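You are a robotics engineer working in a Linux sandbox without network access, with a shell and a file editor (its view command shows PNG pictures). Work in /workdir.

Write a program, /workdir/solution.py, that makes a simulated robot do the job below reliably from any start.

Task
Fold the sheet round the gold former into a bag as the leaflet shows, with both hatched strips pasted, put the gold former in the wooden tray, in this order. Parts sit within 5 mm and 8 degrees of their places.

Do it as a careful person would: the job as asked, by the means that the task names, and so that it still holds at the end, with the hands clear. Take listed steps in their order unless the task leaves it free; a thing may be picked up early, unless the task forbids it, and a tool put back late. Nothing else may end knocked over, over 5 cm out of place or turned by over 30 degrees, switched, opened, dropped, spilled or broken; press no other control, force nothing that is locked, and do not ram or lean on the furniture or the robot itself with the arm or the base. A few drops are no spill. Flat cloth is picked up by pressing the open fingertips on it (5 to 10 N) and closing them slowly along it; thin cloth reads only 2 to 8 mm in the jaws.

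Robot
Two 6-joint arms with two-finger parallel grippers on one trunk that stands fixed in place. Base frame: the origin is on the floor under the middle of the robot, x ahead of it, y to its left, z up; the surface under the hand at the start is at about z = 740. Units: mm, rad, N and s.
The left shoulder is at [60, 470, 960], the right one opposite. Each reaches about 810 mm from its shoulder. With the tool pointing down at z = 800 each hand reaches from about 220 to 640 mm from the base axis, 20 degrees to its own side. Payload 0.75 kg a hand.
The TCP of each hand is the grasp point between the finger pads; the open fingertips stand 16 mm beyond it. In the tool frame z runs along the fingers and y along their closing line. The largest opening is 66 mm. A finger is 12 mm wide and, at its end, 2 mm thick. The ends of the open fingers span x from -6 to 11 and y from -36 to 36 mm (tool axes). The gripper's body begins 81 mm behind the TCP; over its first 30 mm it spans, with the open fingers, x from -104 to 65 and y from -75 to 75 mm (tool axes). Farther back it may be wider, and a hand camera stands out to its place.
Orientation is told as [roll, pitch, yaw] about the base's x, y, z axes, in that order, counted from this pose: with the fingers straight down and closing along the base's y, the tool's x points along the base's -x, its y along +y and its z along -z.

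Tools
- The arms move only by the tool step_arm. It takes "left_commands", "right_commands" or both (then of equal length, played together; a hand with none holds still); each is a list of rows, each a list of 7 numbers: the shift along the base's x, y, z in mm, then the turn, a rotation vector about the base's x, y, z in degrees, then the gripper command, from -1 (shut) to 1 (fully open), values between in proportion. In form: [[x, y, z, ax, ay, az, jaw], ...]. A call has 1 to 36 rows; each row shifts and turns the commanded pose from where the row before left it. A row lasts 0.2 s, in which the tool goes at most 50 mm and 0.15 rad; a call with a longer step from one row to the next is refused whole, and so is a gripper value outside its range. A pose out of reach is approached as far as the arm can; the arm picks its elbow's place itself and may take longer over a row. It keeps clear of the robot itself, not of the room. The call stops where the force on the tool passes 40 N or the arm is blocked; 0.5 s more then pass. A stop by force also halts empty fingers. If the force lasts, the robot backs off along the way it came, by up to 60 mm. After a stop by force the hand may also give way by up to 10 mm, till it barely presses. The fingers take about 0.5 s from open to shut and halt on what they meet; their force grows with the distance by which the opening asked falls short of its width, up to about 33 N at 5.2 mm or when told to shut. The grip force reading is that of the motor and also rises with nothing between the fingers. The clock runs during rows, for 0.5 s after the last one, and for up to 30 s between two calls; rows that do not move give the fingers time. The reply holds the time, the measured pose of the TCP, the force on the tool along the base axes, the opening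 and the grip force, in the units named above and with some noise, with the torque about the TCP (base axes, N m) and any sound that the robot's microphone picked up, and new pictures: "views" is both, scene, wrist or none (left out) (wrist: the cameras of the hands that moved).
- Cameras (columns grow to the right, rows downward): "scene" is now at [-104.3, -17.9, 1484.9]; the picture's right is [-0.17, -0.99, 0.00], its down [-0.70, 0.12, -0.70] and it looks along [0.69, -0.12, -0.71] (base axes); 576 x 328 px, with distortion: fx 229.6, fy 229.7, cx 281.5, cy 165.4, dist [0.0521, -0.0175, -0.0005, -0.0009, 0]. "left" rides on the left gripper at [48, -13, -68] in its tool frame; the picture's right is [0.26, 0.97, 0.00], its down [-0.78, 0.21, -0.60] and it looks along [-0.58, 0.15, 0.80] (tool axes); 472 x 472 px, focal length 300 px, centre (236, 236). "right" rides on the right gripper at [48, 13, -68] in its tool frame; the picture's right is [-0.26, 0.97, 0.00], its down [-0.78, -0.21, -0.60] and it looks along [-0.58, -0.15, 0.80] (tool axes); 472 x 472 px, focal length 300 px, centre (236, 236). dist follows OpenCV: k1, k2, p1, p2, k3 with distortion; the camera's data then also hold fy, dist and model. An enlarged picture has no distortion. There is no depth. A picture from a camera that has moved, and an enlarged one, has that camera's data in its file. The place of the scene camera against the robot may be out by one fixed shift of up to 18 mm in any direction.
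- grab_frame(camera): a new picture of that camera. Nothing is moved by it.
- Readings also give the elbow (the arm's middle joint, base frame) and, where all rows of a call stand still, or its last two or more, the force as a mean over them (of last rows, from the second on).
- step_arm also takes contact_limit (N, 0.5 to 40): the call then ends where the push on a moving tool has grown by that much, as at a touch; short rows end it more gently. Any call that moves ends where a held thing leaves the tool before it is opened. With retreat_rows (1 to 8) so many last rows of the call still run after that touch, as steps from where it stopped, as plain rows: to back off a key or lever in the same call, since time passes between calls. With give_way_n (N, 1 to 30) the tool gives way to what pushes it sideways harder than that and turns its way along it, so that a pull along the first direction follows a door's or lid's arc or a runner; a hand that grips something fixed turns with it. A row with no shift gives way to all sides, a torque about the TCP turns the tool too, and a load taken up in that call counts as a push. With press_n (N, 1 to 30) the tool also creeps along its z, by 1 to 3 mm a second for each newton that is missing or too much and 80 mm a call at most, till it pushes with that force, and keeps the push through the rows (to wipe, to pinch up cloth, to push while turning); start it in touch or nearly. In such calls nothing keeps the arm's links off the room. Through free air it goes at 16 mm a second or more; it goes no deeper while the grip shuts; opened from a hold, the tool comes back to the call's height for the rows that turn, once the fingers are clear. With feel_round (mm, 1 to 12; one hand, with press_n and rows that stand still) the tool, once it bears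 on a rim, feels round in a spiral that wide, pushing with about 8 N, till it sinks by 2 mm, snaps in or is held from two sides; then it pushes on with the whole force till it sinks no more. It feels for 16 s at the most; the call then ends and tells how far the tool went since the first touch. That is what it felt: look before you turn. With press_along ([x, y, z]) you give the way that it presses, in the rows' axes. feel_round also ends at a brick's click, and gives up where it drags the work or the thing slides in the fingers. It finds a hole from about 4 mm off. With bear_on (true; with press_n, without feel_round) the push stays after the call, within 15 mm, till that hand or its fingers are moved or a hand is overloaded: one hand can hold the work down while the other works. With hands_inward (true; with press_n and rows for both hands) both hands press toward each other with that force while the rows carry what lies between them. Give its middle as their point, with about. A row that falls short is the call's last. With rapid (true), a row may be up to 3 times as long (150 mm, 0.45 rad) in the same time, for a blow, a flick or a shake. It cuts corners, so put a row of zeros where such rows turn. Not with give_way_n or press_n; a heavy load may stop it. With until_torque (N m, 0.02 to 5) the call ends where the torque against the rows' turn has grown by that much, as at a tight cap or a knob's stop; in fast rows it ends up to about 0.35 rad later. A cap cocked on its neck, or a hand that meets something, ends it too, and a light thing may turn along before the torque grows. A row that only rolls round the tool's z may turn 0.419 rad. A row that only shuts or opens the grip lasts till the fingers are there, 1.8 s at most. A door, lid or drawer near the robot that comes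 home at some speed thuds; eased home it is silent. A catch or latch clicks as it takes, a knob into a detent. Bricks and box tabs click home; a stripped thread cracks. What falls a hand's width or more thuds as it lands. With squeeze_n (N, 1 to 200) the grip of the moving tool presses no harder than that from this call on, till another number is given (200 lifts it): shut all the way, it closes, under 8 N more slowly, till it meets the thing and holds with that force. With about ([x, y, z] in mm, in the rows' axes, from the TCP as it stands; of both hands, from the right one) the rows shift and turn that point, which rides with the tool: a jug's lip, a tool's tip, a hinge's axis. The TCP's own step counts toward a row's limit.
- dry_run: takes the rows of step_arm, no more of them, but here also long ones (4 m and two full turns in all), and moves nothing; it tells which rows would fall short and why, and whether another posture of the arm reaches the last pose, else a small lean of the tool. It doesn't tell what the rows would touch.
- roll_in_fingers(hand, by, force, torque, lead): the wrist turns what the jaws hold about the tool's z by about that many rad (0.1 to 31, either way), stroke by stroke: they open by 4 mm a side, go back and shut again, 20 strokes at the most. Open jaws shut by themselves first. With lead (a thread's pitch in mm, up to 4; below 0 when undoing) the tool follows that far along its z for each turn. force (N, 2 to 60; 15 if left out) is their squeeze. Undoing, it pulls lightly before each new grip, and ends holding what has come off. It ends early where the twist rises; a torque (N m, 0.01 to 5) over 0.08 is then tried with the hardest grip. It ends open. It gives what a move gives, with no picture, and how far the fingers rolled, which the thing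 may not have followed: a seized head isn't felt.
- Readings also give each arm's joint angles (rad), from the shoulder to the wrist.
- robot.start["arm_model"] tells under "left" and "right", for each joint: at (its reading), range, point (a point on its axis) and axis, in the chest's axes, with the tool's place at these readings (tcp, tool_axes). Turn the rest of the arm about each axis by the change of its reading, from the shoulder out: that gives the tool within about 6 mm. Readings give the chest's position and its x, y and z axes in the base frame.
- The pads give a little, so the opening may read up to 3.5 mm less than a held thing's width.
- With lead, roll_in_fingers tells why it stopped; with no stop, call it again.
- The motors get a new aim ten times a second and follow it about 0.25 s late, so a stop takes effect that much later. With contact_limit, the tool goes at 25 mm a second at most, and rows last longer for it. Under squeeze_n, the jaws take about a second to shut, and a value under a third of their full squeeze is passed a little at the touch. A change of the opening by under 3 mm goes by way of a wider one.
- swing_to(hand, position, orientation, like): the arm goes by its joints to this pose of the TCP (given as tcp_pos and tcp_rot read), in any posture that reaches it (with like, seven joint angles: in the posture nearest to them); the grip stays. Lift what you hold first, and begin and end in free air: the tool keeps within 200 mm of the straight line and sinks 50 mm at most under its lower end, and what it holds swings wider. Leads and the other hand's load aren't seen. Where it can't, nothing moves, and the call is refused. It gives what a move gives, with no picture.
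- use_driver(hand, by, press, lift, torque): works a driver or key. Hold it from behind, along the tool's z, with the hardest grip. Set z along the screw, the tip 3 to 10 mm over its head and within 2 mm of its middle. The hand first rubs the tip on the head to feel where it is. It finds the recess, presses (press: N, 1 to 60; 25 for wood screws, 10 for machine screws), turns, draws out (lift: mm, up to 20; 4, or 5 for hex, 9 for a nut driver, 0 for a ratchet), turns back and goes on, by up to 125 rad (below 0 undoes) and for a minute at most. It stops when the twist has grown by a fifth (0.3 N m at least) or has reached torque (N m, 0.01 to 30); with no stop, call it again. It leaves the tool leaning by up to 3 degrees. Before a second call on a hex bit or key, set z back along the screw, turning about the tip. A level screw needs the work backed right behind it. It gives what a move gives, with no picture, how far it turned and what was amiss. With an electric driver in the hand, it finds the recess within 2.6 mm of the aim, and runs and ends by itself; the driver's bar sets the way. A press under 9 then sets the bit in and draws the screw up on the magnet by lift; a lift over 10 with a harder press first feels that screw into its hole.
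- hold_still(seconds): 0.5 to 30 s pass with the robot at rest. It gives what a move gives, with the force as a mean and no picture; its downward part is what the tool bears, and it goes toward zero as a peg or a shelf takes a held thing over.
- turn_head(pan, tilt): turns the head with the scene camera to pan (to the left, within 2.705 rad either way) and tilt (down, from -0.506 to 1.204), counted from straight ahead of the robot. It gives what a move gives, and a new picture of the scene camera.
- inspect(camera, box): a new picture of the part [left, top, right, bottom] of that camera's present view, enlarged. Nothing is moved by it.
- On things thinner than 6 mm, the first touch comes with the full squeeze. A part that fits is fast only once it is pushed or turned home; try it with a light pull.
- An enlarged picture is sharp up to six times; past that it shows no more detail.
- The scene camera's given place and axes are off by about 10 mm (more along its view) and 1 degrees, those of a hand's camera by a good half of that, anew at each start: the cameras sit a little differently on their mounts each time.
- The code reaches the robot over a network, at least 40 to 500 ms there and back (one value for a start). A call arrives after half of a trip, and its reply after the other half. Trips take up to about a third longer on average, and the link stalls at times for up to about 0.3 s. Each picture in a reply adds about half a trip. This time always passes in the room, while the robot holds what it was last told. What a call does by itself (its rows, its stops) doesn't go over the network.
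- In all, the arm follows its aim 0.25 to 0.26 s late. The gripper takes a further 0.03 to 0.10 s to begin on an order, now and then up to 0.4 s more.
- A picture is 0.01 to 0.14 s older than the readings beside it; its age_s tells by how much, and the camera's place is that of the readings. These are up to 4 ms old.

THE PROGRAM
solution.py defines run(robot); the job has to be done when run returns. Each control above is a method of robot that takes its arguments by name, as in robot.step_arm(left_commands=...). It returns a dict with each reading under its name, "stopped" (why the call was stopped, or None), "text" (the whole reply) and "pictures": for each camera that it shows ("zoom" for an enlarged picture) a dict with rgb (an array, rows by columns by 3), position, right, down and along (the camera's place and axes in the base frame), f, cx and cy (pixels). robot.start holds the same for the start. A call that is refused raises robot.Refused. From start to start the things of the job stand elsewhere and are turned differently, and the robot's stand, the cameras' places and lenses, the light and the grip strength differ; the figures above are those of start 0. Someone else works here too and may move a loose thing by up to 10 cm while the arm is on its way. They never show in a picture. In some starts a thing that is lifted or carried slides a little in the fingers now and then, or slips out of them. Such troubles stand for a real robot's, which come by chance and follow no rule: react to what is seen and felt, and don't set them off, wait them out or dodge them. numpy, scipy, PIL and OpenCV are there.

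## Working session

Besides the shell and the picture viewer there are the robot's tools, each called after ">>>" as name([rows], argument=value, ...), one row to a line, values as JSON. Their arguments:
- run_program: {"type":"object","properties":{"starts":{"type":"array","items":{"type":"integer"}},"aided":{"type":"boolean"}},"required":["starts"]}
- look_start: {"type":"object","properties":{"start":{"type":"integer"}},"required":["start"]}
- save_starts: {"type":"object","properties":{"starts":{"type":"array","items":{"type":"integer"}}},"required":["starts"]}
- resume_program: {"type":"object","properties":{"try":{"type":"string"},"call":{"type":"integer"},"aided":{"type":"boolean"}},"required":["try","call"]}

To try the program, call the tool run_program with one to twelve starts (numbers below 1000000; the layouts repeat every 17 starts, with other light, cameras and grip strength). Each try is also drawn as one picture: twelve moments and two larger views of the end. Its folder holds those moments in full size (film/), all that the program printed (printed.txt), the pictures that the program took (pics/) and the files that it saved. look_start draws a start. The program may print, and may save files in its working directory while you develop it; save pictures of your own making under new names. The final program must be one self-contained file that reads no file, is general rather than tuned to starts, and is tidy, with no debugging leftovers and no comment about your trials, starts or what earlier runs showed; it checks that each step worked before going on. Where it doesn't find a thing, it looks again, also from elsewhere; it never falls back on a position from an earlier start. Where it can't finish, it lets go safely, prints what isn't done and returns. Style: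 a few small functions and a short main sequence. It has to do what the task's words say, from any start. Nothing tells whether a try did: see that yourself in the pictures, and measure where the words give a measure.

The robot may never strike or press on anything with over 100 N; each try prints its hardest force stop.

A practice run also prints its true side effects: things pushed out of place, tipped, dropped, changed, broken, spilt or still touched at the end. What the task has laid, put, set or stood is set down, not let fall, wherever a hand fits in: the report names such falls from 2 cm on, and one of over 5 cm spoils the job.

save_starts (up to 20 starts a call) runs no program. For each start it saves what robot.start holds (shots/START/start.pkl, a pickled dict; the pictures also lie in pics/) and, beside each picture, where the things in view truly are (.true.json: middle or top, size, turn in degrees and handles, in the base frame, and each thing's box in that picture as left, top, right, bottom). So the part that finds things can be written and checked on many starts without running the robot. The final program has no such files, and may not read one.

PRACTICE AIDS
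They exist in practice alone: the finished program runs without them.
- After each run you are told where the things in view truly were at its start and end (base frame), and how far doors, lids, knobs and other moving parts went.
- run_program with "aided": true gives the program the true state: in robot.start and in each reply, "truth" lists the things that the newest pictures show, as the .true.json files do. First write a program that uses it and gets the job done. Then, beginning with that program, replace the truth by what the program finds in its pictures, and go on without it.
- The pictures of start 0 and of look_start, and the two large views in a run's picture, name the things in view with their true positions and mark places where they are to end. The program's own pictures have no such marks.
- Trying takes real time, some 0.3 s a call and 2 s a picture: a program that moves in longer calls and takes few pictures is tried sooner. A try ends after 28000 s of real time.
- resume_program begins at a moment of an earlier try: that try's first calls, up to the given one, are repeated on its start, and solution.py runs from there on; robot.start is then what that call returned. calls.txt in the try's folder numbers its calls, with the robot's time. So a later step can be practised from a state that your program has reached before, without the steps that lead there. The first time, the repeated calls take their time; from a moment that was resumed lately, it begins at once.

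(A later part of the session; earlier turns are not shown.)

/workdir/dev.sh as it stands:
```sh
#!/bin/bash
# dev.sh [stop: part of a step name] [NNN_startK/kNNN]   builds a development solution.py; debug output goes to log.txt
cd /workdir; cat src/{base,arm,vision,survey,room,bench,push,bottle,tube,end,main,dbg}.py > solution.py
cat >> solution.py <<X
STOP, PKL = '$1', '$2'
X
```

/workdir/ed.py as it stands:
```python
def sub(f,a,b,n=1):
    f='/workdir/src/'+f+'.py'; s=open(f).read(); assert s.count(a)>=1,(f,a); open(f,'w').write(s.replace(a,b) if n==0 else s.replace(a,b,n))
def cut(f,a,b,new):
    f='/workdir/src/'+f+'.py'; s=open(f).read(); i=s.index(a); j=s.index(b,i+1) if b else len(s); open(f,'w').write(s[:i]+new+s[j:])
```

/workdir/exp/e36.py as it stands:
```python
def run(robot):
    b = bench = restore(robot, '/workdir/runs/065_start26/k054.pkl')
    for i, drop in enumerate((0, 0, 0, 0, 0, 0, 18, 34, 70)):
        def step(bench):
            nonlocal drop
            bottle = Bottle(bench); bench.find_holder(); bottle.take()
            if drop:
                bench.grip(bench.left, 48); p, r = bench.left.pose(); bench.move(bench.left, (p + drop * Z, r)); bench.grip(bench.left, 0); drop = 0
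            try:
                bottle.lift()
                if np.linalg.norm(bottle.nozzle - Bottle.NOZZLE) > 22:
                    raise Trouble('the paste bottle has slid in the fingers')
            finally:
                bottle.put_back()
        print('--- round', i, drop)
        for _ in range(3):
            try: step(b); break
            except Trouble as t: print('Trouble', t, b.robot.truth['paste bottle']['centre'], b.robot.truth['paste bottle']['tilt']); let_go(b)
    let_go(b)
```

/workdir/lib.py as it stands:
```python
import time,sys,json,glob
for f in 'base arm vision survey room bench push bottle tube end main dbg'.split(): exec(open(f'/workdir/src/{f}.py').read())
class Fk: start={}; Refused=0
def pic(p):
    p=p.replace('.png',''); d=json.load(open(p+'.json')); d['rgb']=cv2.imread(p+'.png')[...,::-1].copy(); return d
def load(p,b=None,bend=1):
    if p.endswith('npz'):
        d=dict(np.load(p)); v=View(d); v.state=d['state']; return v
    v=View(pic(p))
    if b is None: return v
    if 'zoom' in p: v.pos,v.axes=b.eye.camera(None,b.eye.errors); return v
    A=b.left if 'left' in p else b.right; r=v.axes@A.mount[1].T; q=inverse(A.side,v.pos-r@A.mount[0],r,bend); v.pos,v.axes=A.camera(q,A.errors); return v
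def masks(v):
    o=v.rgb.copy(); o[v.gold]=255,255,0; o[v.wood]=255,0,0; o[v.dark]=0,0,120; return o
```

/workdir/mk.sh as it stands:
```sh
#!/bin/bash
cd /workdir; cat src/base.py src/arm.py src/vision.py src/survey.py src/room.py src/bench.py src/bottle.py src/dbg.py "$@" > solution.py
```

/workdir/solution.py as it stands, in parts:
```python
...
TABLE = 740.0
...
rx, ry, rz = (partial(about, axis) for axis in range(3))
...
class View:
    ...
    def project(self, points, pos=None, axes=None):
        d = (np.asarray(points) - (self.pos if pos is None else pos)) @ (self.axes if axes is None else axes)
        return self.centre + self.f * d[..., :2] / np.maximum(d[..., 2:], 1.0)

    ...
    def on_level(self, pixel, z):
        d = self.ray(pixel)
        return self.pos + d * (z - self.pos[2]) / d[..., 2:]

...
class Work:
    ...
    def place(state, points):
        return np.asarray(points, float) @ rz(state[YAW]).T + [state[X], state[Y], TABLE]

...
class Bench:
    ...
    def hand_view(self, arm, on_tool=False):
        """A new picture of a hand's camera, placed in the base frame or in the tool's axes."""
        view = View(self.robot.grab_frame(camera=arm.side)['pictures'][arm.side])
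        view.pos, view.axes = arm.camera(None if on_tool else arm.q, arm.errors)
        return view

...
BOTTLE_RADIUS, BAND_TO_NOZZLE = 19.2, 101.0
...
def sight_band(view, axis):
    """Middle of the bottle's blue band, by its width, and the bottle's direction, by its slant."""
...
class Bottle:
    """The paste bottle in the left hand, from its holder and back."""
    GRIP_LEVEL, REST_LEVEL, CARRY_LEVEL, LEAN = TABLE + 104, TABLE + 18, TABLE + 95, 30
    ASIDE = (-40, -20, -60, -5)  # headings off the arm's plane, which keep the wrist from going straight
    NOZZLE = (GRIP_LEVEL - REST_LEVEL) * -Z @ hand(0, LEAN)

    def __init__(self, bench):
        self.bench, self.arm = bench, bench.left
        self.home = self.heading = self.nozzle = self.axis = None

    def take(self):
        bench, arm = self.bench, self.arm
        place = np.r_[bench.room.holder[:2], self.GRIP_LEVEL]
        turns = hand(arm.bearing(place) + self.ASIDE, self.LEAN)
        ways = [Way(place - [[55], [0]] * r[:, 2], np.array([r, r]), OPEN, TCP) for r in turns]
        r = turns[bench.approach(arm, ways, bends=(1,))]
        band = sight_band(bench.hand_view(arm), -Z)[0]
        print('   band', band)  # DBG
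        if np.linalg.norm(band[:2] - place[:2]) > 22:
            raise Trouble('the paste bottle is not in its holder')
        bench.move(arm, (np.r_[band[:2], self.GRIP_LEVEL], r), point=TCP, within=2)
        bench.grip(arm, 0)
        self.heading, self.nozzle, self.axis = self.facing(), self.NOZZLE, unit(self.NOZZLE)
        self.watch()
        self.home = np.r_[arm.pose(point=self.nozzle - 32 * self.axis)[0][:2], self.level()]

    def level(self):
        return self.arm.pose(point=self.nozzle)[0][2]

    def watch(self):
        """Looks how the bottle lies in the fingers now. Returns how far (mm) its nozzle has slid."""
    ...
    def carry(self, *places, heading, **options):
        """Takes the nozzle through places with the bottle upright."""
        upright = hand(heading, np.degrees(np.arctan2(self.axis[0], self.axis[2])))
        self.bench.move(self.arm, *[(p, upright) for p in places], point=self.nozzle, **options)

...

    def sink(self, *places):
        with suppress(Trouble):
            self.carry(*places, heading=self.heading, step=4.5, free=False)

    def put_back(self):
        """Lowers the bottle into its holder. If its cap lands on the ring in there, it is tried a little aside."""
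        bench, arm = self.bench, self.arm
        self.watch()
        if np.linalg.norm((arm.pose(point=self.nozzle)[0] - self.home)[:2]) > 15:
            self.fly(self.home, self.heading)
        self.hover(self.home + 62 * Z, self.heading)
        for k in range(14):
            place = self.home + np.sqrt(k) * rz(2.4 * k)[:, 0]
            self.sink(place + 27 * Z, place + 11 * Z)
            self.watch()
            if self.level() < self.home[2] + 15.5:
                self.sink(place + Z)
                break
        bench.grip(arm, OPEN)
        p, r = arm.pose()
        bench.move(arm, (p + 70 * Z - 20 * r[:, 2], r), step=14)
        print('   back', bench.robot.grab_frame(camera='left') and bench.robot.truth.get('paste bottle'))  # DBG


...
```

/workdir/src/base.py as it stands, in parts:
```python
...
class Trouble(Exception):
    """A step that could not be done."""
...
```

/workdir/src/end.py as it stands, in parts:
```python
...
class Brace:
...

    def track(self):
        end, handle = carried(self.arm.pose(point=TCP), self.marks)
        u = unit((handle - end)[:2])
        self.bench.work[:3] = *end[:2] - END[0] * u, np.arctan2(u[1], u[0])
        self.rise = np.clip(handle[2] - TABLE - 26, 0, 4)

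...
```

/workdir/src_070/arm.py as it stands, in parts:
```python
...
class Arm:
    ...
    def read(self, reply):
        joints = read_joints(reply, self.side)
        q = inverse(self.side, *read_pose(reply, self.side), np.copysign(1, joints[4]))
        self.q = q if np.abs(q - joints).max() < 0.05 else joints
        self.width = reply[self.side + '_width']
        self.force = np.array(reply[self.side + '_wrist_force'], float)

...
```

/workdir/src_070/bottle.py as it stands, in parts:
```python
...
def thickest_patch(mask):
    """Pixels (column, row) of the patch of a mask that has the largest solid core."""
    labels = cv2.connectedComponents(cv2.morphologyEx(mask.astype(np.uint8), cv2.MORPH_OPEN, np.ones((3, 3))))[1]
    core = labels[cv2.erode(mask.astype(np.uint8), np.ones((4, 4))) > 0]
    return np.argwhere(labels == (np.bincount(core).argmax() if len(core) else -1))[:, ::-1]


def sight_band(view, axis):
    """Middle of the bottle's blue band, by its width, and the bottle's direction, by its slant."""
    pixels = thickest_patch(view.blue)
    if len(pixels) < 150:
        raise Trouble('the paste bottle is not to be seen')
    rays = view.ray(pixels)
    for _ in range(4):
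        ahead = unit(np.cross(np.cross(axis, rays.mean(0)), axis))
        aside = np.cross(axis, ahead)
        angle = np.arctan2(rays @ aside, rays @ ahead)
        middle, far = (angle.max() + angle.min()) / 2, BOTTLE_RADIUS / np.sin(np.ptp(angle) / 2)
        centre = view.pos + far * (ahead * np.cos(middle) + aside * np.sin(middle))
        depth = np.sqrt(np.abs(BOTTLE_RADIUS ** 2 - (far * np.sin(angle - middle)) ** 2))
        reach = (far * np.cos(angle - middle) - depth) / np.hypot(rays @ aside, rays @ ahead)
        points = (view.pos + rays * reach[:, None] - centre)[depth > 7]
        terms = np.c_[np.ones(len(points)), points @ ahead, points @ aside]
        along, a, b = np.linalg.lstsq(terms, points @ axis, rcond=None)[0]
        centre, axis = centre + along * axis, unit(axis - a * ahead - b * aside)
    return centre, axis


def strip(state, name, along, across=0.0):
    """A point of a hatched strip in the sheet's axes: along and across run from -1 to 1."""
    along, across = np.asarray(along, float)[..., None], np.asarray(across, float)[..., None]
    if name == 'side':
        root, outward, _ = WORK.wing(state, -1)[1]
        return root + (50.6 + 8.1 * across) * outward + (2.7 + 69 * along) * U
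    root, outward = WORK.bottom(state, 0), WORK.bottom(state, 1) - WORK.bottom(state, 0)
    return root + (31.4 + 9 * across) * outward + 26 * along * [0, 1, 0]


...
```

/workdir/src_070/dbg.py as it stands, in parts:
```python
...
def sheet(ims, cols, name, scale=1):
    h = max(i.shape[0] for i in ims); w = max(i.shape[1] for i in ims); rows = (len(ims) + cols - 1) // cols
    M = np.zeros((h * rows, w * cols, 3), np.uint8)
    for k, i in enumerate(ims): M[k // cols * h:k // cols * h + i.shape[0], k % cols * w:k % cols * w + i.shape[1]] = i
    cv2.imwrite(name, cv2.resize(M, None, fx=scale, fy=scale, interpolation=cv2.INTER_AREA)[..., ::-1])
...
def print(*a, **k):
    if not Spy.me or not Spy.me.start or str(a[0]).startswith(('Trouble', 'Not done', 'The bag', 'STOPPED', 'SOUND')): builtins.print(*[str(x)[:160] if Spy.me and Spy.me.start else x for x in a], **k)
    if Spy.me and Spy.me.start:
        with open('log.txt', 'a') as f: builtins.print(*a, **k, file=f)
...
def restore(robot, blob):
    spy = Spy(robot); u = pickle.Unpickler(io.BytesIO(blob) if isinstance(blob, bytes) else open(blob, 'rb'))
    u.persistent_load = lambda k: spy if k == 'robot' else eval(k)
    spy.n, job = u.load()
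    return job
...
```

```bash
cd /workdir && python - <<'X'
from ed import *
sub('bottle', """        band = sight_band(bench.hand_view(arm), -Z)[0]
""", """        view = bench.hand_view(arm)
        band = view.on_level(view.project(sight_band(view, -Z)[0]), self.REST_LEVEL + BAND_TO_NOZZLE)
""")
sub('bottle', "if np.linalg.norm(band[:2] - place[:2]) > 22:", "if np.linalg.norm(band[:2] - place[:2]) > 36:")
sub('bottle', "[0][:2], self.level()]", "[0][:2], min(self.level(), self.REST_LEVEL + 4)]")
sub('bottle', """            self.sink(place + 27 * Z, place + 11 * Z)
            self.watch()
            if self.level() < self.home[2] + 15.5:
                self.sink(place + Z)
                break
""", """            if self.sink(place + 27 * Z, place + 11 * Z) < 15.5 and self.sink(place + Z) < 8:
                break
""")
sub('bottle', """    def sink(self, *places):
        with suppress(Trouble):
            self.carry(*places, heading=self.heading, step=4.5, free=False)
""", """    def sink(self, *places):
        \"\"\"Takes the nozzle down into the holder. Returns how high it stays above its seat.\"\"\"
        with suppress(Trouble):
            self.carry(*places, heading=self.heading, step=4.5, free=False)
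        self.watch()
        return self.level() - self.home[2]
""")
X
sed -i 's/(0, 0, 0, 0, 0, 0, 18, 34, 70)/(0, 18, 34, 70, 26)/' exp/e36.py
./dev.sh; cat exp/e36.py >> solution.py
```

```text
(no output)
```

>>> resume_program(try="065_start26", call=54, aided=true)

```text
start 26: the program ran to its end; ended at 505 s after 195 calls; force stops 1, the hardest at 44 N; side effects: none; picture: runs/074_start26/film.png
truly, at the start (base frame, mm): white scored sheet middle [359.0, 3.0, 740.0], turned 106.0 degrees; gold former middle [327.0, -6.0, 765.0], turned 106.0 degrees; tray top [470.0, -242.0, 745.0], turned -96.0 degrees; wooden tray middle [470.0, -242.0, 750.0], turned -96.0 degrees; white scored sheet left back flap middle [392.0, -120.0, 760.0], turned to 6.4 degrees (shut 90.0, open 0.0); white scored sheet left point flap middle [485.0, -93.0, 759.0], turned to -0.0 degrees (shut 90.0, open 0.0); white scored sheet left side flap middle [378.0, -69.0, 745.0], turned to 11.4 degrees (shut 90.0, open 0.0); white scored sheet left tuck flap middle [468.0, -44.0, 745.0], turned to -0.0 degrees (shut 90.0, open 0.0); white scored sheet right back flap middle [323.0, 127.0, 760.0], turned to 6.4 degrees (shut 90.0, open 0.0); white scored sheet right side flap middle [337.0, 75.0, 746.0], turned to 11.4 degrees (shut 90.0, open 0.0); white scored sheet right point flap middle [417.0, 152.0, 759.0], turned to -0.0 degrees (shut 90.0, open 0.0); white scored sheet right tuck flap middle [427.0, 100.0, 746.0], turned to -0.0 degrees (shut 90.0, open 0.0); white scored sheet bottom flap middle [458.0, 31.0, 748.0], turned to 19.9 degrees (shut 90.0, open 0.0); paste bottle middle [380.0, 330.0, 821.0], turned -90.0 degrees; finished printed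 bag middle [760.0, -280.0, 820.0], turned -98.0 degrees; finished printed bag middle [730.0, -430.0, 820.0], turned -107.0 degrees
truly, at the end (base frame, mm): white scored sheet middle [353.0, 42.0, 740.0], turned 106.0 degrees; gold former middle [320.0, 33.0, 765.0], turned 106.0 degrees; tray top [470.0, -242.0, 745.0], turned -96.0 degrees; paste bottle middle [307.0, 372.0, 759.0], turned 178.0 degrees; wooden tray middle [470.0, -242.0, 750.0], turned -96.0 degrees; white scored sheet right point flap middle [411.0, 190.0, 760.0], turned to -0.0 degrees (shut 90.0, open 0.0); finished printed bag middle [730.0, -430.0, 820.0], turned -107.0 degrees
truly, parts that move: white scored sheet left back flap turns from 90 (shut) to 0 (open) degrees: 6.4 at the start, 6.4 to 6.4 on the way, 6.4 at the end; white scored sheet left point flap turns from 90 (shut) to 0 (open) degrees: -0 at the start, -0 to -0 on the way, -0 at the end; white scored sheet left side flap turns from 90 (shut) to 0 (open) degrees: 11.4 at the start, 11.4 to 11.6 on the way, 11.6 at the end; white scored sheet left tuck flap turns from 90 (shut) to 0 (open) degrees: -0 at the start, -0 to -0 on the way, -0 at the end; white scored sheet right back flap turns from 90 (shut) to 0 (open) degrees: 6.4 at the start, 6.4 to 6.4 on the way, 6.4 at the end; white scored sheet right side flap turns from 90 (shut) to 0 (open) degrees: 11.4 at the start, 11.4 to 11.6 on the way, 11.6 at the end; white scored sheet right point flap turns from 90 (shut) to 0 (open) degrees: -0 at the start, -0 to -0 on the way, -0 at the end; white scored sheet right tuck flap turns from 90 (shut) to 0 (open) degrees: -0 at the start, -0 to -0 on the way, -0 at the end
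Trouble the paste bottle has slid in the fingers [382.0, 331.0, 821.0] 0
STOPPED 184 stopped in row 8 (left hand): the force on the tool passed its limit at 44 N (the readings are from after the stop); the commanded pose is now the measured one
SOUND 187 heard: thud
Trouble the paste bottle has slid in the fingers [307.0, 372.0, 759.0] 90
Trouble the paste bottle is not to be seen [307.0, 372.0, 759.0] 90
Trouble the paste bottle is not to be seen [307.0, 372.0, 759.0] 90
Trouble the paste bottle is not to be seen [307.0, 372.0, 759.0] 90
Trouble the paste bottle is not to be seen [307.0, 372.0, 759.0] 90
Trouble the paste bottle is not to be seen [307.0, 372.0, 759.0] 90
Trouble the paste bottle is not to be seen [307.0, 372.0, 759.0] 90
Trouble the paste bottle is not to be seen [307.0, 372.0, 759.0] 90
Trouble the paste bottle is not to be seen [307.0, 372.0, 759.0] 90
```

```bash
cd /workdir && cat runs/074_start26/log.txt | grep -v search | cut -c1-130; awk '{print $3}' /tmp/s3.txt | sort | uniq -c; grep FAIL /tmp/s3.txt
```

```text
--- round 0 0
   band [373.3 333.  859. ]
   nozzle [38.7 -1.4 78.4] [31.4 -1.  47.6] 756 [-4.5 -1.9 -1.7]
   nozzle [39.1 -2.8 77.3] [30.9 -1.5 47.9] 834 [-5.6 -5.3 -1. ]
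   nozzle [39.1 -2.9 77.2] [30.8 -1.5 47.9] 834 [-5.6 -5.2 -0.9]
   nozzle [38.6 -2.7 77.4] [30.6 -1.4 48.1] 817 [-5.4 -4.2 -0.8]
   nozzle [38.6 -2.8 77.5] [30.7 -1.5 48. ] 766 [-4.5 -3.9 -0.4]
   nozzle [38.5 -2.5 77.7] [30.7 -1.4 48. ] 758 [-5.1 -4.  -1. ]
   back {'name': 'paste bottle', 'centre': [382.0, 330.0, 821.0], 'size': [38.0, 38.0, 126.0], 'yaw': -90.0, 'tilt': 0, 'foot_top_
--- round 1 18
   band [374.8 333.6 859. ]
   nozzle [39.2 -1.  79. ] [31.5 -0.7 47.5] 756 [-4.2 -1.7 -1.5]
   nozzle [55.4 -3.2 95. ] [33.4 -1.9 46.2] 811 [-7.1 -1.7 -4.9]
   nozzle [54.8 -3.9 94.7] [32.9 -2.1 46.5] 835 [-5.8 -5.2 -4.2]
   nozzle [54.6 -3.7 94.6] [32.7 -2.  46.7] 835 [-5.5 -5.2 -4. ]
   nozzle [56.2 -2.6 95. ] [33.9 -1.6 45.8] 817 [-5.6 -2.7 -4.5]
   nozzle [55.3 -3.7 94. ] [33.1 -2.  46.3] 773 [-5.2 -5.6 -3.3]
   nozzle [56.4 -3.6 93.1] [34.  -2.  45.7] 773 [-5.8 -3.8 -3.5]
   nozzle [58.5 -3.3 90.6] [35.4 -1.7 44.6] 774 [-6.  -2.8 -2.5]
   nozzle [61.  -3.8 87.3] [37.  -1.9 43.3] 775 [-6.6 -3.3 -1.4]
   nozzle [62.9 -3.2 85.1] [38.5 -1.5 42. ] 775 [-5.2 -4.  -1.3]
   nozzle [65.4 -2.9 81.6] [40.3 -1.3 40.3] 775 [-4.5 -4.1 -0.6]
   nozzle [68.3 -2.4 78.1] [42.2 -1.  38.3] 776 [-4.  -3.4 -0.2]
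   nozzle [68.3 -2.5 78.2] [42.3 -1.  38.2] 765 [-4.6 -5.3 -0. ]
   nozzle [69.2 -2.4 77. ] [42.9 -1.  37.5] 758 [-4.5 -4.2  0.4]
   back {'name': 'paste bottle', 'centre': [382.0, 331.0, 821.0], 'size': [38.0, 38.0, 126.0], 'yaw': -90.0, 'tilt': 0, 'foot_top_
Trouble the paste bottle has slid in the fingers [382.0, 331.0, 821.0] 0
   band [375.2 333.3 859. ]
   nozzle [38.8 -1.  77.7] [31.3 -0.7 47.6] 757 [-4.2 -1.8 -1.3]
   nozzle [38.7 -2.5 76.7] [30.5 -1.2 48.1] 836 [-4.6 -5.2 -0.4]
   nozzle [38.8 -2.3 76.6] [30.6 -1.1 48.1] 836 [-4.6 -4.9 -0.3]
   nozzle [38.5 -2.1 76.8] [30.5 -1.  48.1] 818 [-4.7 -3.6 -0.5]
   nozzle [40.5 -1.7 75. ] [32.5 -0.7 46.9] 775 [-3.7 -2.2 -0.6]
   nozzle [42.4 -1.4 72.8] [34.2 -0.4 45.6] 776 [-3.3 -2.7 -0.1]
   nozzle [42.4 -1.4 72.8] [34.2 -0.4 45.6] 767 [-3.8 -4.7  0.2]
   nozzle [42.9 -1.3 72.4] [34.6 -0.4 45.3] 759 [-4.  -4.3  0.8]
   back {'name': 'paste bottle', 'centre': [382.0, 330.0, 821.0], 'size': [38.0, 38.0, 126.0], 'yaw': -90.0, 'tilt': 0, 'foot_top_
--- round 2 34
   band [375.  332.9 859. ]
   nozzle [39.7 -1.  78.2] [31.5 -0.7 47.5] 756 [-4.9 -0.7 -1.5]
   nozzle [ 68.   -6.6 107. ] [34.5 -3.6 45.3] 793 [-11.3   0.5  -5.5]
   nozzle [ 68.1  -6.6 107. ] [34.5 -3.6 45.2] 833 [-8.8 -4.3 -4.9]
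   nozzle [ 67.9  -6.5 107. ] [34.4 -3.5 45.3] 833 [-8.6 -4.5 -4.8]
   nozzle [ 68.2  -6.8 107. ] [34.6 -3.7 45.2] 818 [-8.8 -3.7 -5.1]
   nozzle [ 70.3 -12.6 102.3] [36.1 -6.6 43.6] 790 [-9.1 -6.4 -5. ]
   nozzle [ 71.9 -14.8  98. ] [37.2 -7.8 42.5] 791 [-10.1  -7.5  -3. ]
   nozzle [ 73.5 -17.2  92.1] [38.5 -9.1 41.1] 793 [-11.3  -7.6  -2.3]
   nozzle [ 74.8 -20.8  86.3] [ 40.1 -11.1  39. ] 794 [-13.7  -9.1  -0.3]
   nozzle [ 74.9 -21.3  81.3] [ 41.3 -11.6  37.5] 794 [-12.9 -10.5   0. ]
   nozzle [ 76.9 -23.6  75.5] [ 43.5 -13.1  34.5] 795 [-14.4 -12.1   0.6]
   nozzle [ 73.5 -23.6  73.4] [ 42.9 -13.4  35. ] 796 [-12.  -15.8   2.5]
   nozzle [ 71.4 -18.   69.2] [ 44.6 -10.6  33.9] 796 [ -9.4 -13.7   2.3]
   nozzle [ 66.6 -16.6  65.5] [ 44.1 -10.5  34.6] 797 [ -9.1 -14.5   3.2]
   nozzle [58.9 -9.9 63.4] [42.6 -6.9 37.2] 798 [ -3.3 -14.3   3.8]
   nozzle [51.2 -3.2 57.4] [42.  -2.6 38.5] 799 [  0.4 -11.1   3.7]
   nozzle [38.8 -2.  54.9] [34.6 -1.7 45.3] 799 [  4.5 -16.8   4.7]
   nozzle [25.3 -0.7 50.8] [23.5  0.2 51.9] 798 [  6.9 -16.3   4.7]
STOPPED 184 stopped in row 8 (left hand): the force on the tool passed its limit at 44 N (the readings are from after the stop); t
   nozzle [19.9 -2.3 47.5] [15.4 -2.3 54.8] 796 [  1.4 -11.6   2.3]
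SOUND 187 heard: thud
   back {'name': 'paste bottle', 'centre': [307.0, 372.0, 759.0], 'size': [38.0, 38.0, 126.0], 'yaw': 178.0, 'tilt': 90, 'foot_top
Trouble the paste bottle has slid in the fingers [307.0, 372.0, 759.0] 90
Trouble the paste bottle is not to be seen [307.0, 372.0, 759.0] 90
Trouble the paste bottle is not to be seen [307.0, 372.0, 759.0] 90
--- round 3 70
Trouble the paste bottle is not to be seen [307.0, 372.0, 759.0] 90
Trouble the paste bottle is not to be seen [307.0, 372.0, 759.0] 90
Trouble the paste bottle is not to be seen [307.0, 372.0, 759.0] 90
--- round 4 26
Trouble the paste bottle is not to be seen [307.0, 372.0, 759.0] 90
Trouble the paste bottle is not to be seen [307.0, 372.0, 759.0] 90
Trouble the paste bottle is not to be seen [307.0, 372.0, 759.0] 90
    102 ok
```

```bash
cd /workdir && cat > t.py <<'X'
from lib import *
import inspect as I
src=open('src/bottle.py').read(); f=src[src.index('def sight_band'):src.index('def strip')]
exec(f.replace('(view, axis)','(view, axis, d, mask)').replace('np.ptp(angle) / 2)','np.ptp(angle) / 2 + d / view.f / np.hypot(rays @ aside, rays @ ahead).mean())').replace('view.blue','mask'))
b=restore(Fk,'/workdir/runs/065_start26/k054.pkl')
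l=sorted(glob.glob('runs/074_start26/pics/*left.png'))
def blue(v,t,e):
    im=cv2.GaussianBlur(v.rgb.astype(np.float32),(0,0),.8); top,low=im.max(2),im.min(2); pale=(top-low<.35*top)&(top>.45*np.percentile(top,95)); r,g,bb=np.moveaxis(im/np.median(im[pale],0),2,0); return bb-r>t*(bb+e)
for k in (0,1,2,10,34,35,36,37):
    v=load(l[k],b); print(l[k][-12:],end=' ')
    for d,t,e in ((0,.35,.08),(2,.35,.08),(4,.35,.08),(0,.2,.08),(1,.15,.08)):
        c,a=sight_band(v,-Z,d,blue(v,t,e)); print('|',c+101*a,a[:2]*57,end='')
    print()
v=load(l[36],b); p=thickest_patch(v.blue); lo,hi=p.min(0)-12,p.max(0)+12
ims=[]
for t in (.35,.2,.12):
    d=cv2.resize(v.rgb[lo[1]:hi[1],lo[0]:hi[0]],None,fx=6,fy=6,interpolation=0); d=np.clip(d*2.5,0,255).astype(np.uint8); m=cv2.resize(blue(v,t,.08)[lo[1]:hi[1],lo[0]:hi[0]].astype(np.uint8)*255,None,fx=6,fy=6,interpolation=0); d[cv2.Canny(m,10,20)>0]=255,0,0; ims.append(d)
sheet(ims,1,'/tmp/m.png')
X
python t.py
```

```text
081_left.png | [369.6 328.6 748.8] [-6.2  5.2]| [369.1 329.2 753.8] [-4.9  2.7]| [369.5 328.7 758.9] [-3.2 -0.3]| [368.6 328.6 752. ] [-5.7  3.5]| [368.5 327.6 755.8] [-4.6  0.9]
085_left.png | [374.3 328.  756.3] [-2.3  2.8]| [373.8 328.8 757.5] [-1.8  1.8]| [373.1 329.8 758.7] [-1.3  1. ]| [373.3 328.9 757.2] [-2.2  2.3]| [373.1 328.9 758.1] [-1.7  1.3]
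087_left.png | [371.7 329.6 834.1] [-1.4 -0.9]| [371.2 330.4 835.3] [-0.9 -1.8]| [371.  330.7 836.5] [-0.2 -3. ]| [371.3 330.5 834.6] [-1.3 -1. ]| [371.3 330.3 835.6] [-0.6 -2.2]
112_left.png | [372.  332.2 811. ] [-2.8  1.5]| [372.4 331.5 813.6] [-1.7 -0.5]| [372.7 330.7 816.2] [-0.6 -2.6]| [370.6 331.6 813.4] [-2.6 -0.4]| [371.5 329.8 815.4] [-1.5 -2.4]
175_left.png | [372.3 327.7 749.6] [-5.7  4.2]| [371.9 328.3 754.6] [-4.3  1.8]| [372.6 327.5 759.9] [-2.4 -1.4]| [371.2 328.5 752.4] [-5.3  3.1]| [371.4 327.  756.2] [-4.1  0.4]
178_left.png | [377.  327.7 756.6] [-2.1  2.9]| [376.4 328.7 757.8] [-1.6  2. ]| [375.8 329.6 759. ] [-1.2  1.3]| [375.7 328.6 757.6] [-2.   2.3]| [375.6 328.6 758.5] [-1.5  1.4]
184_left.png | [369.  332.3 793.4] [-5.3  2. ]| [370.2 330.7 797. ] [-3.7 -0.6]| [372.  328.2 801.1] [-1.7 -3.7]| [368.3 331.4 795. ] [-5.2  0.8]| [370.6 329.  798.2] [-3.2 -1.9]
186_left.png | [367.1 333.5 833. ] [-3.6 -1.3]| [367.9 332.4 836.6] [-2.2 -3.8]| [369.7 330.2 840.9] [-0.2 -6.8]| [366.3 333.1 834.5] [-3.6 -2.3]| [368.4 330.5 838.2] [-1.5 -5.4]
```

View /tmp/m.png

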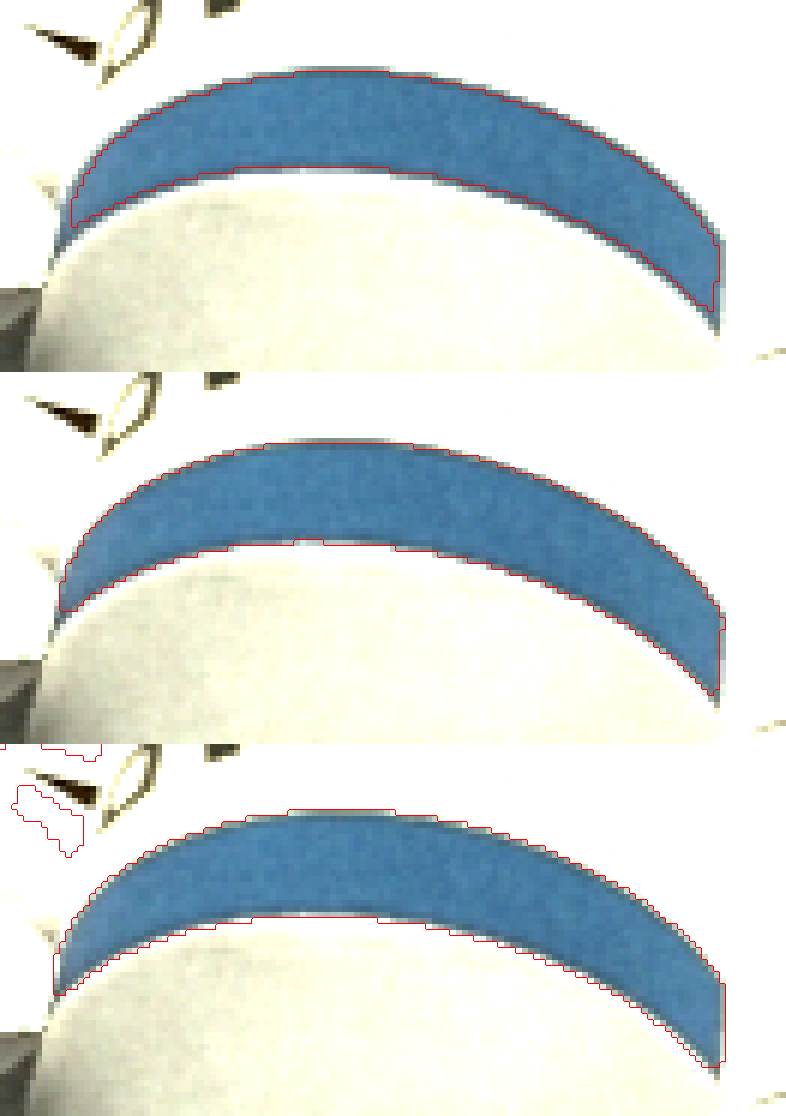

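```bash
cd /workdir && python - <<'X'
from ed import *
sub('bottle', "-Z)[0]), self.REST_LEVEL + BAND_TO_NOZZLE)", "-Z)[0]), self.BAND_LEVEL)")
sub('bottle', "GRIP_LEVEL, REST_LEVEL, CARRY_LEVEL, LEAN = TABLE + 104, TABLE + 18, TABLE + 95, 30", "GRIP_LEVEL, BAND_LEVEL, REST_LEVEL, CARRY_LEVEL, LEAN = TABLE + 104, TABLE + 115, TABLE + 18, TABLE + 95, 30")
sub('bottle', """            place = self.home + np.sqrt(k) * rz(2.4 * k)[:, 0]
            if self.sink(place + 27 * Z, place + 11 * Z) < 15.5 and self.sink(place + Z) < 8:
                break
""", """            seat, high = self.home + np.sqrt(k) * rz(2.4 * k)[:, 0], self.level() - self.home[2]
            self.sink(seat + min(high + 9, 52) * Z)
            if all(self.sink(seat + z * Z) for z in (27, 11, 2) if z < high):
                break
""")
sub('bottle', """    def sink(self, *places):
        \"\"\"Takes the nozzle down into the holder. Returns how high it stays above its seat.\"\"\"
        with suppress(Trouble):
            self.carry(*places, heading=self.heading, step=4.5, free=False)
        self.watch()
        return self.level() - self.home[2]
""", """    def sink(self, place):
        \"\"\"Takes the nozzle toward a place in the holder, and tells whether it has got that far down.\"\"\"
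        with suppress(Trouble):
            self.carry(place, heading=self.heading, step=4.5, free=False)
        self.watch()
        return self.level() < place[2] + 4.5
""")
sub('bottle', "If its cap lands on the ring in there, it is tried a little aside.", "If it lands on the rim or on the ring in there, it is tried aside.")
X
./dev.sh; cat exp/e36.py >> solution.py
```

```text
(no output)
```

>>> resume_program(try="065_start26", call=54, aided=true)

```text
start 26: the program ran to its end; ended at 609 s after 299 calls; force stops 0; side effects: none; picture: runs/075_start26/film.png
truly, at the start (base frame, mm): white scored sheet middle [359.0, 3.0, 740.0], turned 106.0 degrees; gold former middle [327.0, -6.0, 765.0], turned 106.0 degrees; tray top [470.0, -242.0, 745.0], turned -96.0 degrees; wooden tray middle [470.0, -242.0, 750.0], turned -96.0 degrees; white scored sheet left back flap middle [392.0, -120.0, 760.0], turned to 6.4 degrees (shut 90.0, open 0.0); white scored sheet left point flap middle [485.0, -93.0, 759.0], turned to -0.0 degrees (shut 90.0, open 0.0); white scored sheet left side flap middle [378.0, -69.0, 745.0], turned to 11.4 degrees (shut 90.0, open 0.0); white scored sheet left tuck flap middle [468.0, -44.0, 745.0], turned to -0.0 degrees (shut 90.0, open 0.0); white scored sheet right back flap middle [323.0, 127.0, 760.0], turned to 6.4 degrees (shut 90.0, open 0.0); white scored sheet right side flap middle [337.0, 75.0, 746.0], turned to 11.4 degrees (shut 90.0, open 0.0); white scored sheet right point flap middle [417.0, 152.0, 759.0], turned to -0.0 degrees (shut 90.0, open 0.0); white scored sheet right tuck flap middle [427.0, 100.0, 746.0], turned to -0.0 degrees (shut 90.0, open 0.0); white scored sheet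 bottom flap middle [458.0, 31.0, 748.0], turned to 19.9 degrees (shut 90.0, open 0.0); paste bottle middle [380.0, 330.0, 821.0], turned -90.0 degrees; finished printed bag middle [760.0, -280.0, 820.0], turned -98.0 degrees; finished printed bag middle [730.0, -430.0, 820.0], turned -107.0 degrees
truly, at the end (base frame, mm): white scored sheet middle [353.0, 42.0, 740.0], turned 106.0 degrees; gold former middle [320.0, 33.0, 765.0], turned 106.0 degrees; tray top [470.0, -242.0, 745.0], turned -96.0 degrees; paste bottle middle [379.0, 332.0, 821.0], turned -106.0 degrees; wooden tray middle [470.0, -242.0, 750.0], turned -96.0 degrees; white scored sheet right point flap middle [411.0, 190.0, 760.0], turned to -0.0 degrees (shut 90.0, open 0.0); finished printed bag middle [730.0, -430.0, 820.0], turned -107.0 degrees
truly, parts that move: white scored sheet left back flap turns from 90 (shut) to 0 (open) degrees: 6.4 at the start, 6.4 to 6.4 on the way, 6.4 at the end; white scored sheet left point flap turns from 90 (shut) to 0 (open) degrees: -0 at the start, -0 to -0 on the way, -0 at the end; white scored sheet left side flap turns from 90 (shut) to 0 (open) degrees: 11.4 at the start, 11.4 to 11.6 on the way, 11.6 at the end; white scored sheet left tuck flap turns from 90 (shut) to 0 (open) degrees: -0 at the start, -0 to -0 on the way, -0 at the end; white scored sheet right back flap turns from 90 (shut) to 0 (open) degrees: 6.4 at the start, 6.4 to 6.4 on the way, 6.4 at the end; white scored sheet right side flap turns from 90 (shut) to 0 (open) degrees: 11.4 at the start, 11.4 to 11.6 on the way, 11.6 at the end; white scored sheet right point flap turns from 90 (shut) to 0 (open) degrees: -0 at the start, -0 to -0 on the way, -0 at the end; white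 scored sheet right tuck flap turns from 90 (shut) to 0 (open) degrees: -0 at the start, -0 to -0 on the way, -0 at the end
Trouble the paste bottle has slid in the fingers [380.0, 331.0, 821.0] 0
Trouble the paste bottle has slid in the fingers [379.0, 330.0, 821.0] 0
Trouble the paste bottle is not in the hand [379.0, 331.0, 821.0] 0
Trouble the paste bottle has slid in the fingers [380.0, 330.0, 821.0] 0
```

```bash
cd /workdir && cat runs/075_start26/log.txt | grep -v search | cut -c1-130
```

```text
--- round 0 0
   band [376. 328. 855.]
   nozzle [47.  -2.6 73.5] [31.2 -1.4 47.7] 758 [-6.4 -0.3 -0.4]
   nozzle [46.6 -2.7 73.5] [30.9 -1.4 47.9] 835 [-6.1 -2.8 -0.4]
   nozzle [46.6 -2.6 73.5] [30.9 -1.4 47.9] 835 [-6.1 -2.8 -0.4]
   nozzle [46.6 -2.7 73.5] [30.9 -1.4 47.9] 820 [-5.7 -3.5 -0. ]
   nozzle [46.6 -2.7 73.5] [30.9 -1.4 47.9] 810 [-6.  -3.1 -0.3]
   nozzle [46.5 -2.5 73.6] [31.  -1.3 47.8] 784 [-5.4 -2.8  0. ]
   nozzle [46.4 -2.5 73.6] [30.8 -1.3 48. ] 769 [-5.6 -3.4 -0.6]
   nozzle [46.6 -2.4 73.6] [31.  -1.3 47.8] 759 [-5.6 -2.3 -0.7]
   back {'name': 'paste bottle', 'centre': [380.0, 331.0, 821.0], 'size': [38.0, 38.0, 126.0], 'yaw': -90.0, 'tilt': 0, 'foot_top_
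--- round 1 18
   band [375.8 328.9 855. ]
   nozzle [44.3 -2.3 74.9] [30.9 -1.2 47.9] 757 [-6.6 -0.  -0.7]
   nozzle [59.3 -3.6 89.9] [32.9 -2.  46.5] 814 [-8.1 -1.2 -3.7]
   nozzle [58.9 -3.7 89.9] [32.6 -2.  46.7] 836 [-6.6 -3.4 -3. ]
   nozzle [59.  -3.8 89.8] [32.6 -2.  46.7] 836 [-6.8 -3.3 -3. ]
   nozzle [58.8 -3.6 90. ] [32.6 -2.  46.7] 819 [-6.6 -3.3 -3.2]
   nozzle [59.1 -3.6 89.9] [32.7 -2.  46.6] 810 [-7.1 -2.9 -3.5]
   nozzle [59.8 -3.6 90.1] [33.2 -2.  46.3] 783 [-6.5 -2.4 -3.9]
   nozzle [60.  -2.9 90.4] [33.4 -1.7 46.1] 770 [-5.7 -3.  -3.7]
   nozzle [61.6 -2.9 88.6] [34.7 -1.7 45.2] 766 [-5.1 -1.9 -4.1]
   nozzle [61.6 -3.  88.5] [34.6 -1.8 45.2] 775 [-5.5 -3.7 -3.7]
   nozzle [61.7 -2.9 88.5] [34.7 -1.7 45.2] 760 [-5.3 -3.1 -3.4]
   back {'name': 'paste bottle', 'centre': [380.0, 331.0, 821.0], 'size': [38.0, 38.0, 126.0], 'yaw': -90.0, 'tilt': 0, 'foot_top_
Trouble the paste bottle has slid in the fingers [380.0, 331.0, 821.0] 0
   band [375.6 328.4 855. ]
   nozzle [44.5 -2.4 73.9] [30.6 -1.3 48. ] 757 [-7.  -0.1 -0.6]
   nozzle [44.8 -2.7 73.5] [30.6 -1.4 48.1] 835 [-5.5 -3.  -0.1]
   nozzle [44.5 -2.8 73.6] [30.5 -1.5 48.1] 835 [-5.4 -3.3 -0.1]
   nozzle [44.4 -2.7 73.6] [30.4 -1.4 48.2] 819 [-6.1 -3.9 -0.4]
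   nozzle [44.5 -2.4 73.8] [30.6 -1.3 48.1] 809 [-4.5 -3.5 -0.4]
   nozzle [44.2 -2.8 73.6] [30.3 -1.4 48.3] 785 [-5.6 -2.9 -0.7]
   nozzle [44.4 -2.5 73.8] [30.6 -1.4 48.1] 769 [-5.4 -2.5 -0.5]
   nozzle [44.4 -2.4 73.9] [30.6 -1.3 48.1] 760 [-5.2 -3.5 -0.8]
   back {'name': 'paste bottle', 'centre': [380.0, 331.0, 821.0], 'size': [38.0, 38.0, 126.0], 'yaw': -89.0, 'tilt': 0, 'foot_top_
--- round 2 34
   band [376.8 328.5 855. ]
   nozzle [46.4 -2.9 72.9] [31.1 -1.5 47.8] 757 [-6.9  0.  -0.8]
   nozzle [ 77.2  -5.9 103. ] [35.3 -3.2 44.7] 792 [-12.6   3.1  -7.1]
   nozzle [ 75.7  -7.5 102.4] [34.4 -4.  45.3] 837 [-10.2  -3.8  -5.4]
   nozzle [ 75.7  -7.4 102.4] [34.4 -3.9 45.3] 837 [-10.2  -4.8  -5.4]
   nozzle [ 76.5  -6.7 102.7] [34.8 -3.6 45. ] 818 [-10.4  -2.5  -6.1]
   nozzle [ 76.2  -6.9 102.7] [34.7 -3.7 45.1] 810 [-9.3 -2.5 -6.7]
   nozzle [ 76.1  -6.7 102.8] [34.7 -3.6 45.1] 785 [-9.5 -3.5 -5.9]
   nozzle [ 78.3  -6.2 102. ] [35.9 -3.4 44.2] 770 [-10.   -1.7  -6.6]
   nozzle [82.6 -6.4 95.3] [38.2 -3.3 42.2] 772 [-8.5 -1.8 -4.9]
   nozzle [83.2 -6.8 95.2] [38.4 -3.6 41.9] 782 [-8.8 -3.7 -4.7]
   nozzle [86.  -6.5 92.3] [39.9 -3.4 40.5] 773 [-8.8 -2.  -4.2]
   nozzle [85.9 -6.8 92.1] [39.9 -3.5 40.6] 782 [-8.2 -4.1 -3.8]
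   nozzle [86.9 -6.2 90.5] [40.4 -3.2 40. ] 773 [-7.4 -4.1 -3.6]
   nozzle [87.3 -6.3 90.5] [40.6 -3.3 39.8] 782 [-8.9 -3.7 -4.1]
   nozzle [89.9 -6.5 86.6] [42.1 -3.3 38.3] 774 [-8.5 -3.3 -3.2]
   nozzle [90.7 -6.1 86.5] [42.6 -3.2 37.8] 782 [-8.5 -3.5 -3.1]
   nozzle [93.3 -5.9 82.8] [44.  -3.  36.1] 774 [-7.4 -3.1 -3.1]
   nozzle [93.  -6.  83.2] [43.8 -3.1 36.3] 783 [-7.6 -5.3 -2.4]
   nozzle [95.4 -5.9 79.4] [45.2 -3.  34.5] 774 [-6.8 -3.9 -2.7]
   nozzle [95.4 -5.9 79.4] [45.2 -3.  34.5] 783 [-7.9 -4.6 -2.2]
   nozzle [97.3 -6.1 75.5] [46.3 -3.  33.1] 775 [-6.6 -4.8 -1.9]
   nozzle [97.4 -6.1 75.5] [46.3 -3.  33.1] 785 [-6.9 -5.1 -1.1]
   nozzle [99.5 -5.9 71.5] [47.6 -2.8 31.2] 775 [-6.7 -3.8 -0.8]
   nozzle [99.8 -5.8 71.3] [47.8 -2.8 31. ] 784 [-6.6 -5.8 -1. ]
   nozzle [101.3  -5.6  68.2] [48.7 -2.7 29.5] 776 [-5.8 -4.2 -0.3]
   nozzle [101.2  -5.5  68.4] [48.6 -2.6 29.7] 785 [-5.5 -6.2 -0. ]
   nozzle [103.2  -5.4  64.3] [49.8 -2.5 27.7] 776 [-5.5 -4.7  0.2]
   nozzle [103.1  -5.5  64.4] [49.7 -2.5 27.8] 785 [-6.3 -6.3 -0.3]
   nozzle [105.4  -4.8  58.7] [51.1 -2.1 25.1] 777 [-4.9 -2.4  0.5]
   nozzle [105.   -4.9  59.8] [50.9 -2.2 25.6] 785 [-5.8 -7.   0.5]
   nozzle [106.3  -4.5  56.4] [51.7 -2.  23.8] 777 [-4.3 -4.5  1. ]
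   nozzle [105.9  -4.7  57.4] [51.5 -2.1 24.4] 786 [-4.6 -7.   1.3]
   nozzle [107.3  -4.1  53.2] [52.4 -1.7 22.4] 777 [-4.1 -4.2  1. ]
   nozzle [107.1  -4.1  53.7] [52.3 -1.8 22.6] 786 [-4.3 -5.7  1.6]
   nozzle [108.6  -3.5  48.8] [53.3 -1.4 20.2] 778 [-3.  -3.5  1.8]
   back {'name': 'paste bottle', 'centre': [379.0, 330.0, 821.0], 'size': [38.0, 38.0, 126.0], 'yaw': -108.0, 'tilt': 0, 'foot_top
Trouble the paste bottle has slid in the fingers [379.0, 330.0, 821.0] 0
   band [376.8 327.1 855. ]
   nozzle [47.1 -0.2 70.4] [30.1 -0.3 48.4] 759 [-5.5  1.6  0.5]
   nozzle [46.2 -0.6 70.4] [29.2 -0.4 49. ] 835 [-4.  -1.6  1.2]
   nozzle [46.4 -0.3 70.3] [29.2 -0.2 48.9] 835 [-3.8 -1.4  1.1]
   nozzle [46.6 -0.3 70.5] [29.5 -0.3 48.8] 820 [-4.5 -0.1  1.2]
   nozzle [46.2 -0.5 70.5] [29.2 -0.3 48.9] 811 [-4.9 -0.7  0.9]
   nozzle [46.5 -0.4 70.6] [29.5 -0.4 48.7] 784 [-4.4  0.   1.1]
   nozzle [46.5 -0.4 70.6] [29.5 -0.3 48.7] 770 [-4.8 -0.4  0.9]
   nozzle [46.8 -0.3 70.7] [29.7 -0.3 48.6] 761 [-3.7 -0.1  0.7]
   back {'name': 'paste bottle', 'centre': [379.0, 331.0, 821.0], 'size': [38.0, 38.0, 126.0], 'yaw': -108.0, 'tilt': 0, 'foot_top
--- round 3 70
   band [376.2 328.  855. ]
   nozzle [45.7 -0.6 71.2] [29.8 -0.3 48.6] 759 [-4.9  1.4  0.8]
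Trouble the paste bottle is not in the hand [379.0, 331.0, 821.0] 0
   band [376.6 327.3 855. ]
   nozzle [46.4  0.8 70.9] [29.8  0.5 48.6] 759 [-4.1  1.9  0.5]
   nozzle [45.9  0.4 70.2] [29.   0.4 49.1] 837 [-3.1 -0.6  1.1]
   nozzle [46.1  0.6 70.1] [29.1  0.5 49. ] 837 [-3.  -0.2  1.1]
   nozzle [46.1  0.6 70.2] [29.2  0.5 49. ] 820 [-4.1 -0.   0.9]
   nozzle [46.   0.7 70.3] [29.1  0.5 49. ] 811 [-3.6  0.6  1.1]
   nozzle [46.2  0.7 70.7] [29.5  0.4 48.8] 785 [-4.2  1.2  0.2]
   nozzle [46.   0.6 70.6] [29.3  0.4 48.9] 770 [-3.3  0.2  0.2]
   nozzle [46.1  0.3 70.5] [29.3  0.3 48.9] 761 [-3.5  0.1  0.3]
   back {'name': 'paste bottle', 'centre': [379.0, 331.0, 821.0], 'size': [38.0, 38.0, 126.0], 'yaw': -108.0, 'tilt': 0, 'foot_top
--- round 4 26
   band [376.4 328.1 855. ]
   nozzle [48.8 -0.8 71.7] [30.2 -0.6 48.3] 759 [-5.7  1.8  0.5]
   nozzle [68.9 -1.6 94.1] [32.1 -1.  47.1] 805 [-7.   3.  -2.4]
   nozzle [68.2 -2.5 93.8] [31.7 -1.4 47.4] 834 [-6.5 -0.4 -1.6]
   nozzle [68.1 -2.2 94. ] [31.7 -1.3 47.4] 834 [-6.2 -0.4 -1.8]
   nozzle [68.2 -2.3 94. ] [31.7 -1.3 47.4] 820 [-6.2  0.1 -1.3]
   nozzle [68.7 -2.1 93.9] [32.  -1.3 47.2] 810 [-6.4  0.7 -2.1]
   nozzle [69.5 -1.3 94.2] [32.5 -0.9 46.8] 784 [-6.4  0.6 -2.9]
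   nozzle [69.6 -0.5 94.6] [32.6 -0.5 46.7] 768 [-4.6  1.7 -3. ]
   nozzle [71.5 -1.6 92.2] [33.7 -1.  46. ] 767 [-5.8  0.8 -2.6]
   nozzle [70.5 -1.7 92.8] [33.  -1.1 46.4] 777 [-5.4 -0.6 -1.9]
   nozzle [70.5 -1.7 92.8] [33.1 -1.1 46.4] 760 [-5.5  0.3 -2.3]
   back {'name': 'paste bottle', 'centre': [380.0, 330.0, 821.0], 'size': [38.0, 38.0, 126.0], 'yaw': -107.0, 'tilt': 0, 'foot_top
Trouble the paste bottle has slid in the fingers [380.0, 330.0, 821.0] 0
   band [377.7 326.1 855. ]
   nozzle [47.2 -0.6 72. ] [29.9 -0.4 48.5] 759 [-4.8  0.8  0.7]
   nozzle [46.9 -0.4 71.8] [29.5 -0.3 48.8] 836 [-3.7 -1.   0.9]
   nozzle [47.1 -0.5 71.8] [29.6 -0.4 48.7] 836 [-3.8 -0.9  0.9]
   nozzle [47.2 -0.4 71.8] [29.7 -0.3 48.6] 820 [-4.3  0.2  1.1]
   nozzle [46.9 -0.5 71.8] [29.5 -0.3 48.8] 812 [-4.  -0.6  0.7]
   nozzle [47.3 -0.4 71.7] [29.8 -0.3 48.6] 785 [-4.7  0.   0.7]
   nozzle [49.8 -0.4 69.6] [32.1 -0.2 47.1] 777 [-4.3  1.9  0.6]
   nozzle [49.4 -0.  69.6] [31.7  0.  47.4] 786 [-3.1 -0.9  1.4]
   nozzle [53.5  0.2 66.6] [35.3  0.2 44.8] 776 [-4.6  3.2  1.5]
   nozzle [53.4  0.3 66.4] [35.   0.3 45. ] 786 [-3.7 -0.1  1.2]
   nozzle [53.4  0.3 66.4] [35.1  0.3 44.9] 768 [-4.3  0.9  1.5]
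   nozzle [53.4  0.3 66.5] [35.1  0.3 44.9] 760 [-3.3  0.3  1.9]
   back {'name': 'paste bottle', 'centre': [379.0, 332.0, 821.0], 'size': [38.0, 38.0, 126.0], 'yaw': -106.0, 'tilt': 0, 'foot_top
```

```bash
cd /workdir && python - <<'X'
from ed import *
sub('bottle', "TABLE + 115, TABLE + 18", "TABLE + 114, TABLE + 18")
sub('end', """    def track(self):
""", """    def track(self):
        if self.arm.width < 20:
            raise Trouble('the handle has slipped out of the fingers')
""")
X
./dev.sh; python -c "print([(n,n%17) for n in range(100,120)])"
```

```text
[(100, 15), (101, 16), (102, 0), (103, 1), (104, 2), (105, 3), (106, 4), (107, 5), (108, 6), (109, 7), (110, 8), (111, 9), (112, 10), (113, 11), (114, 12), (115, 13), (116, 14), (117, 15), (118, 16), (119, 0)]
```

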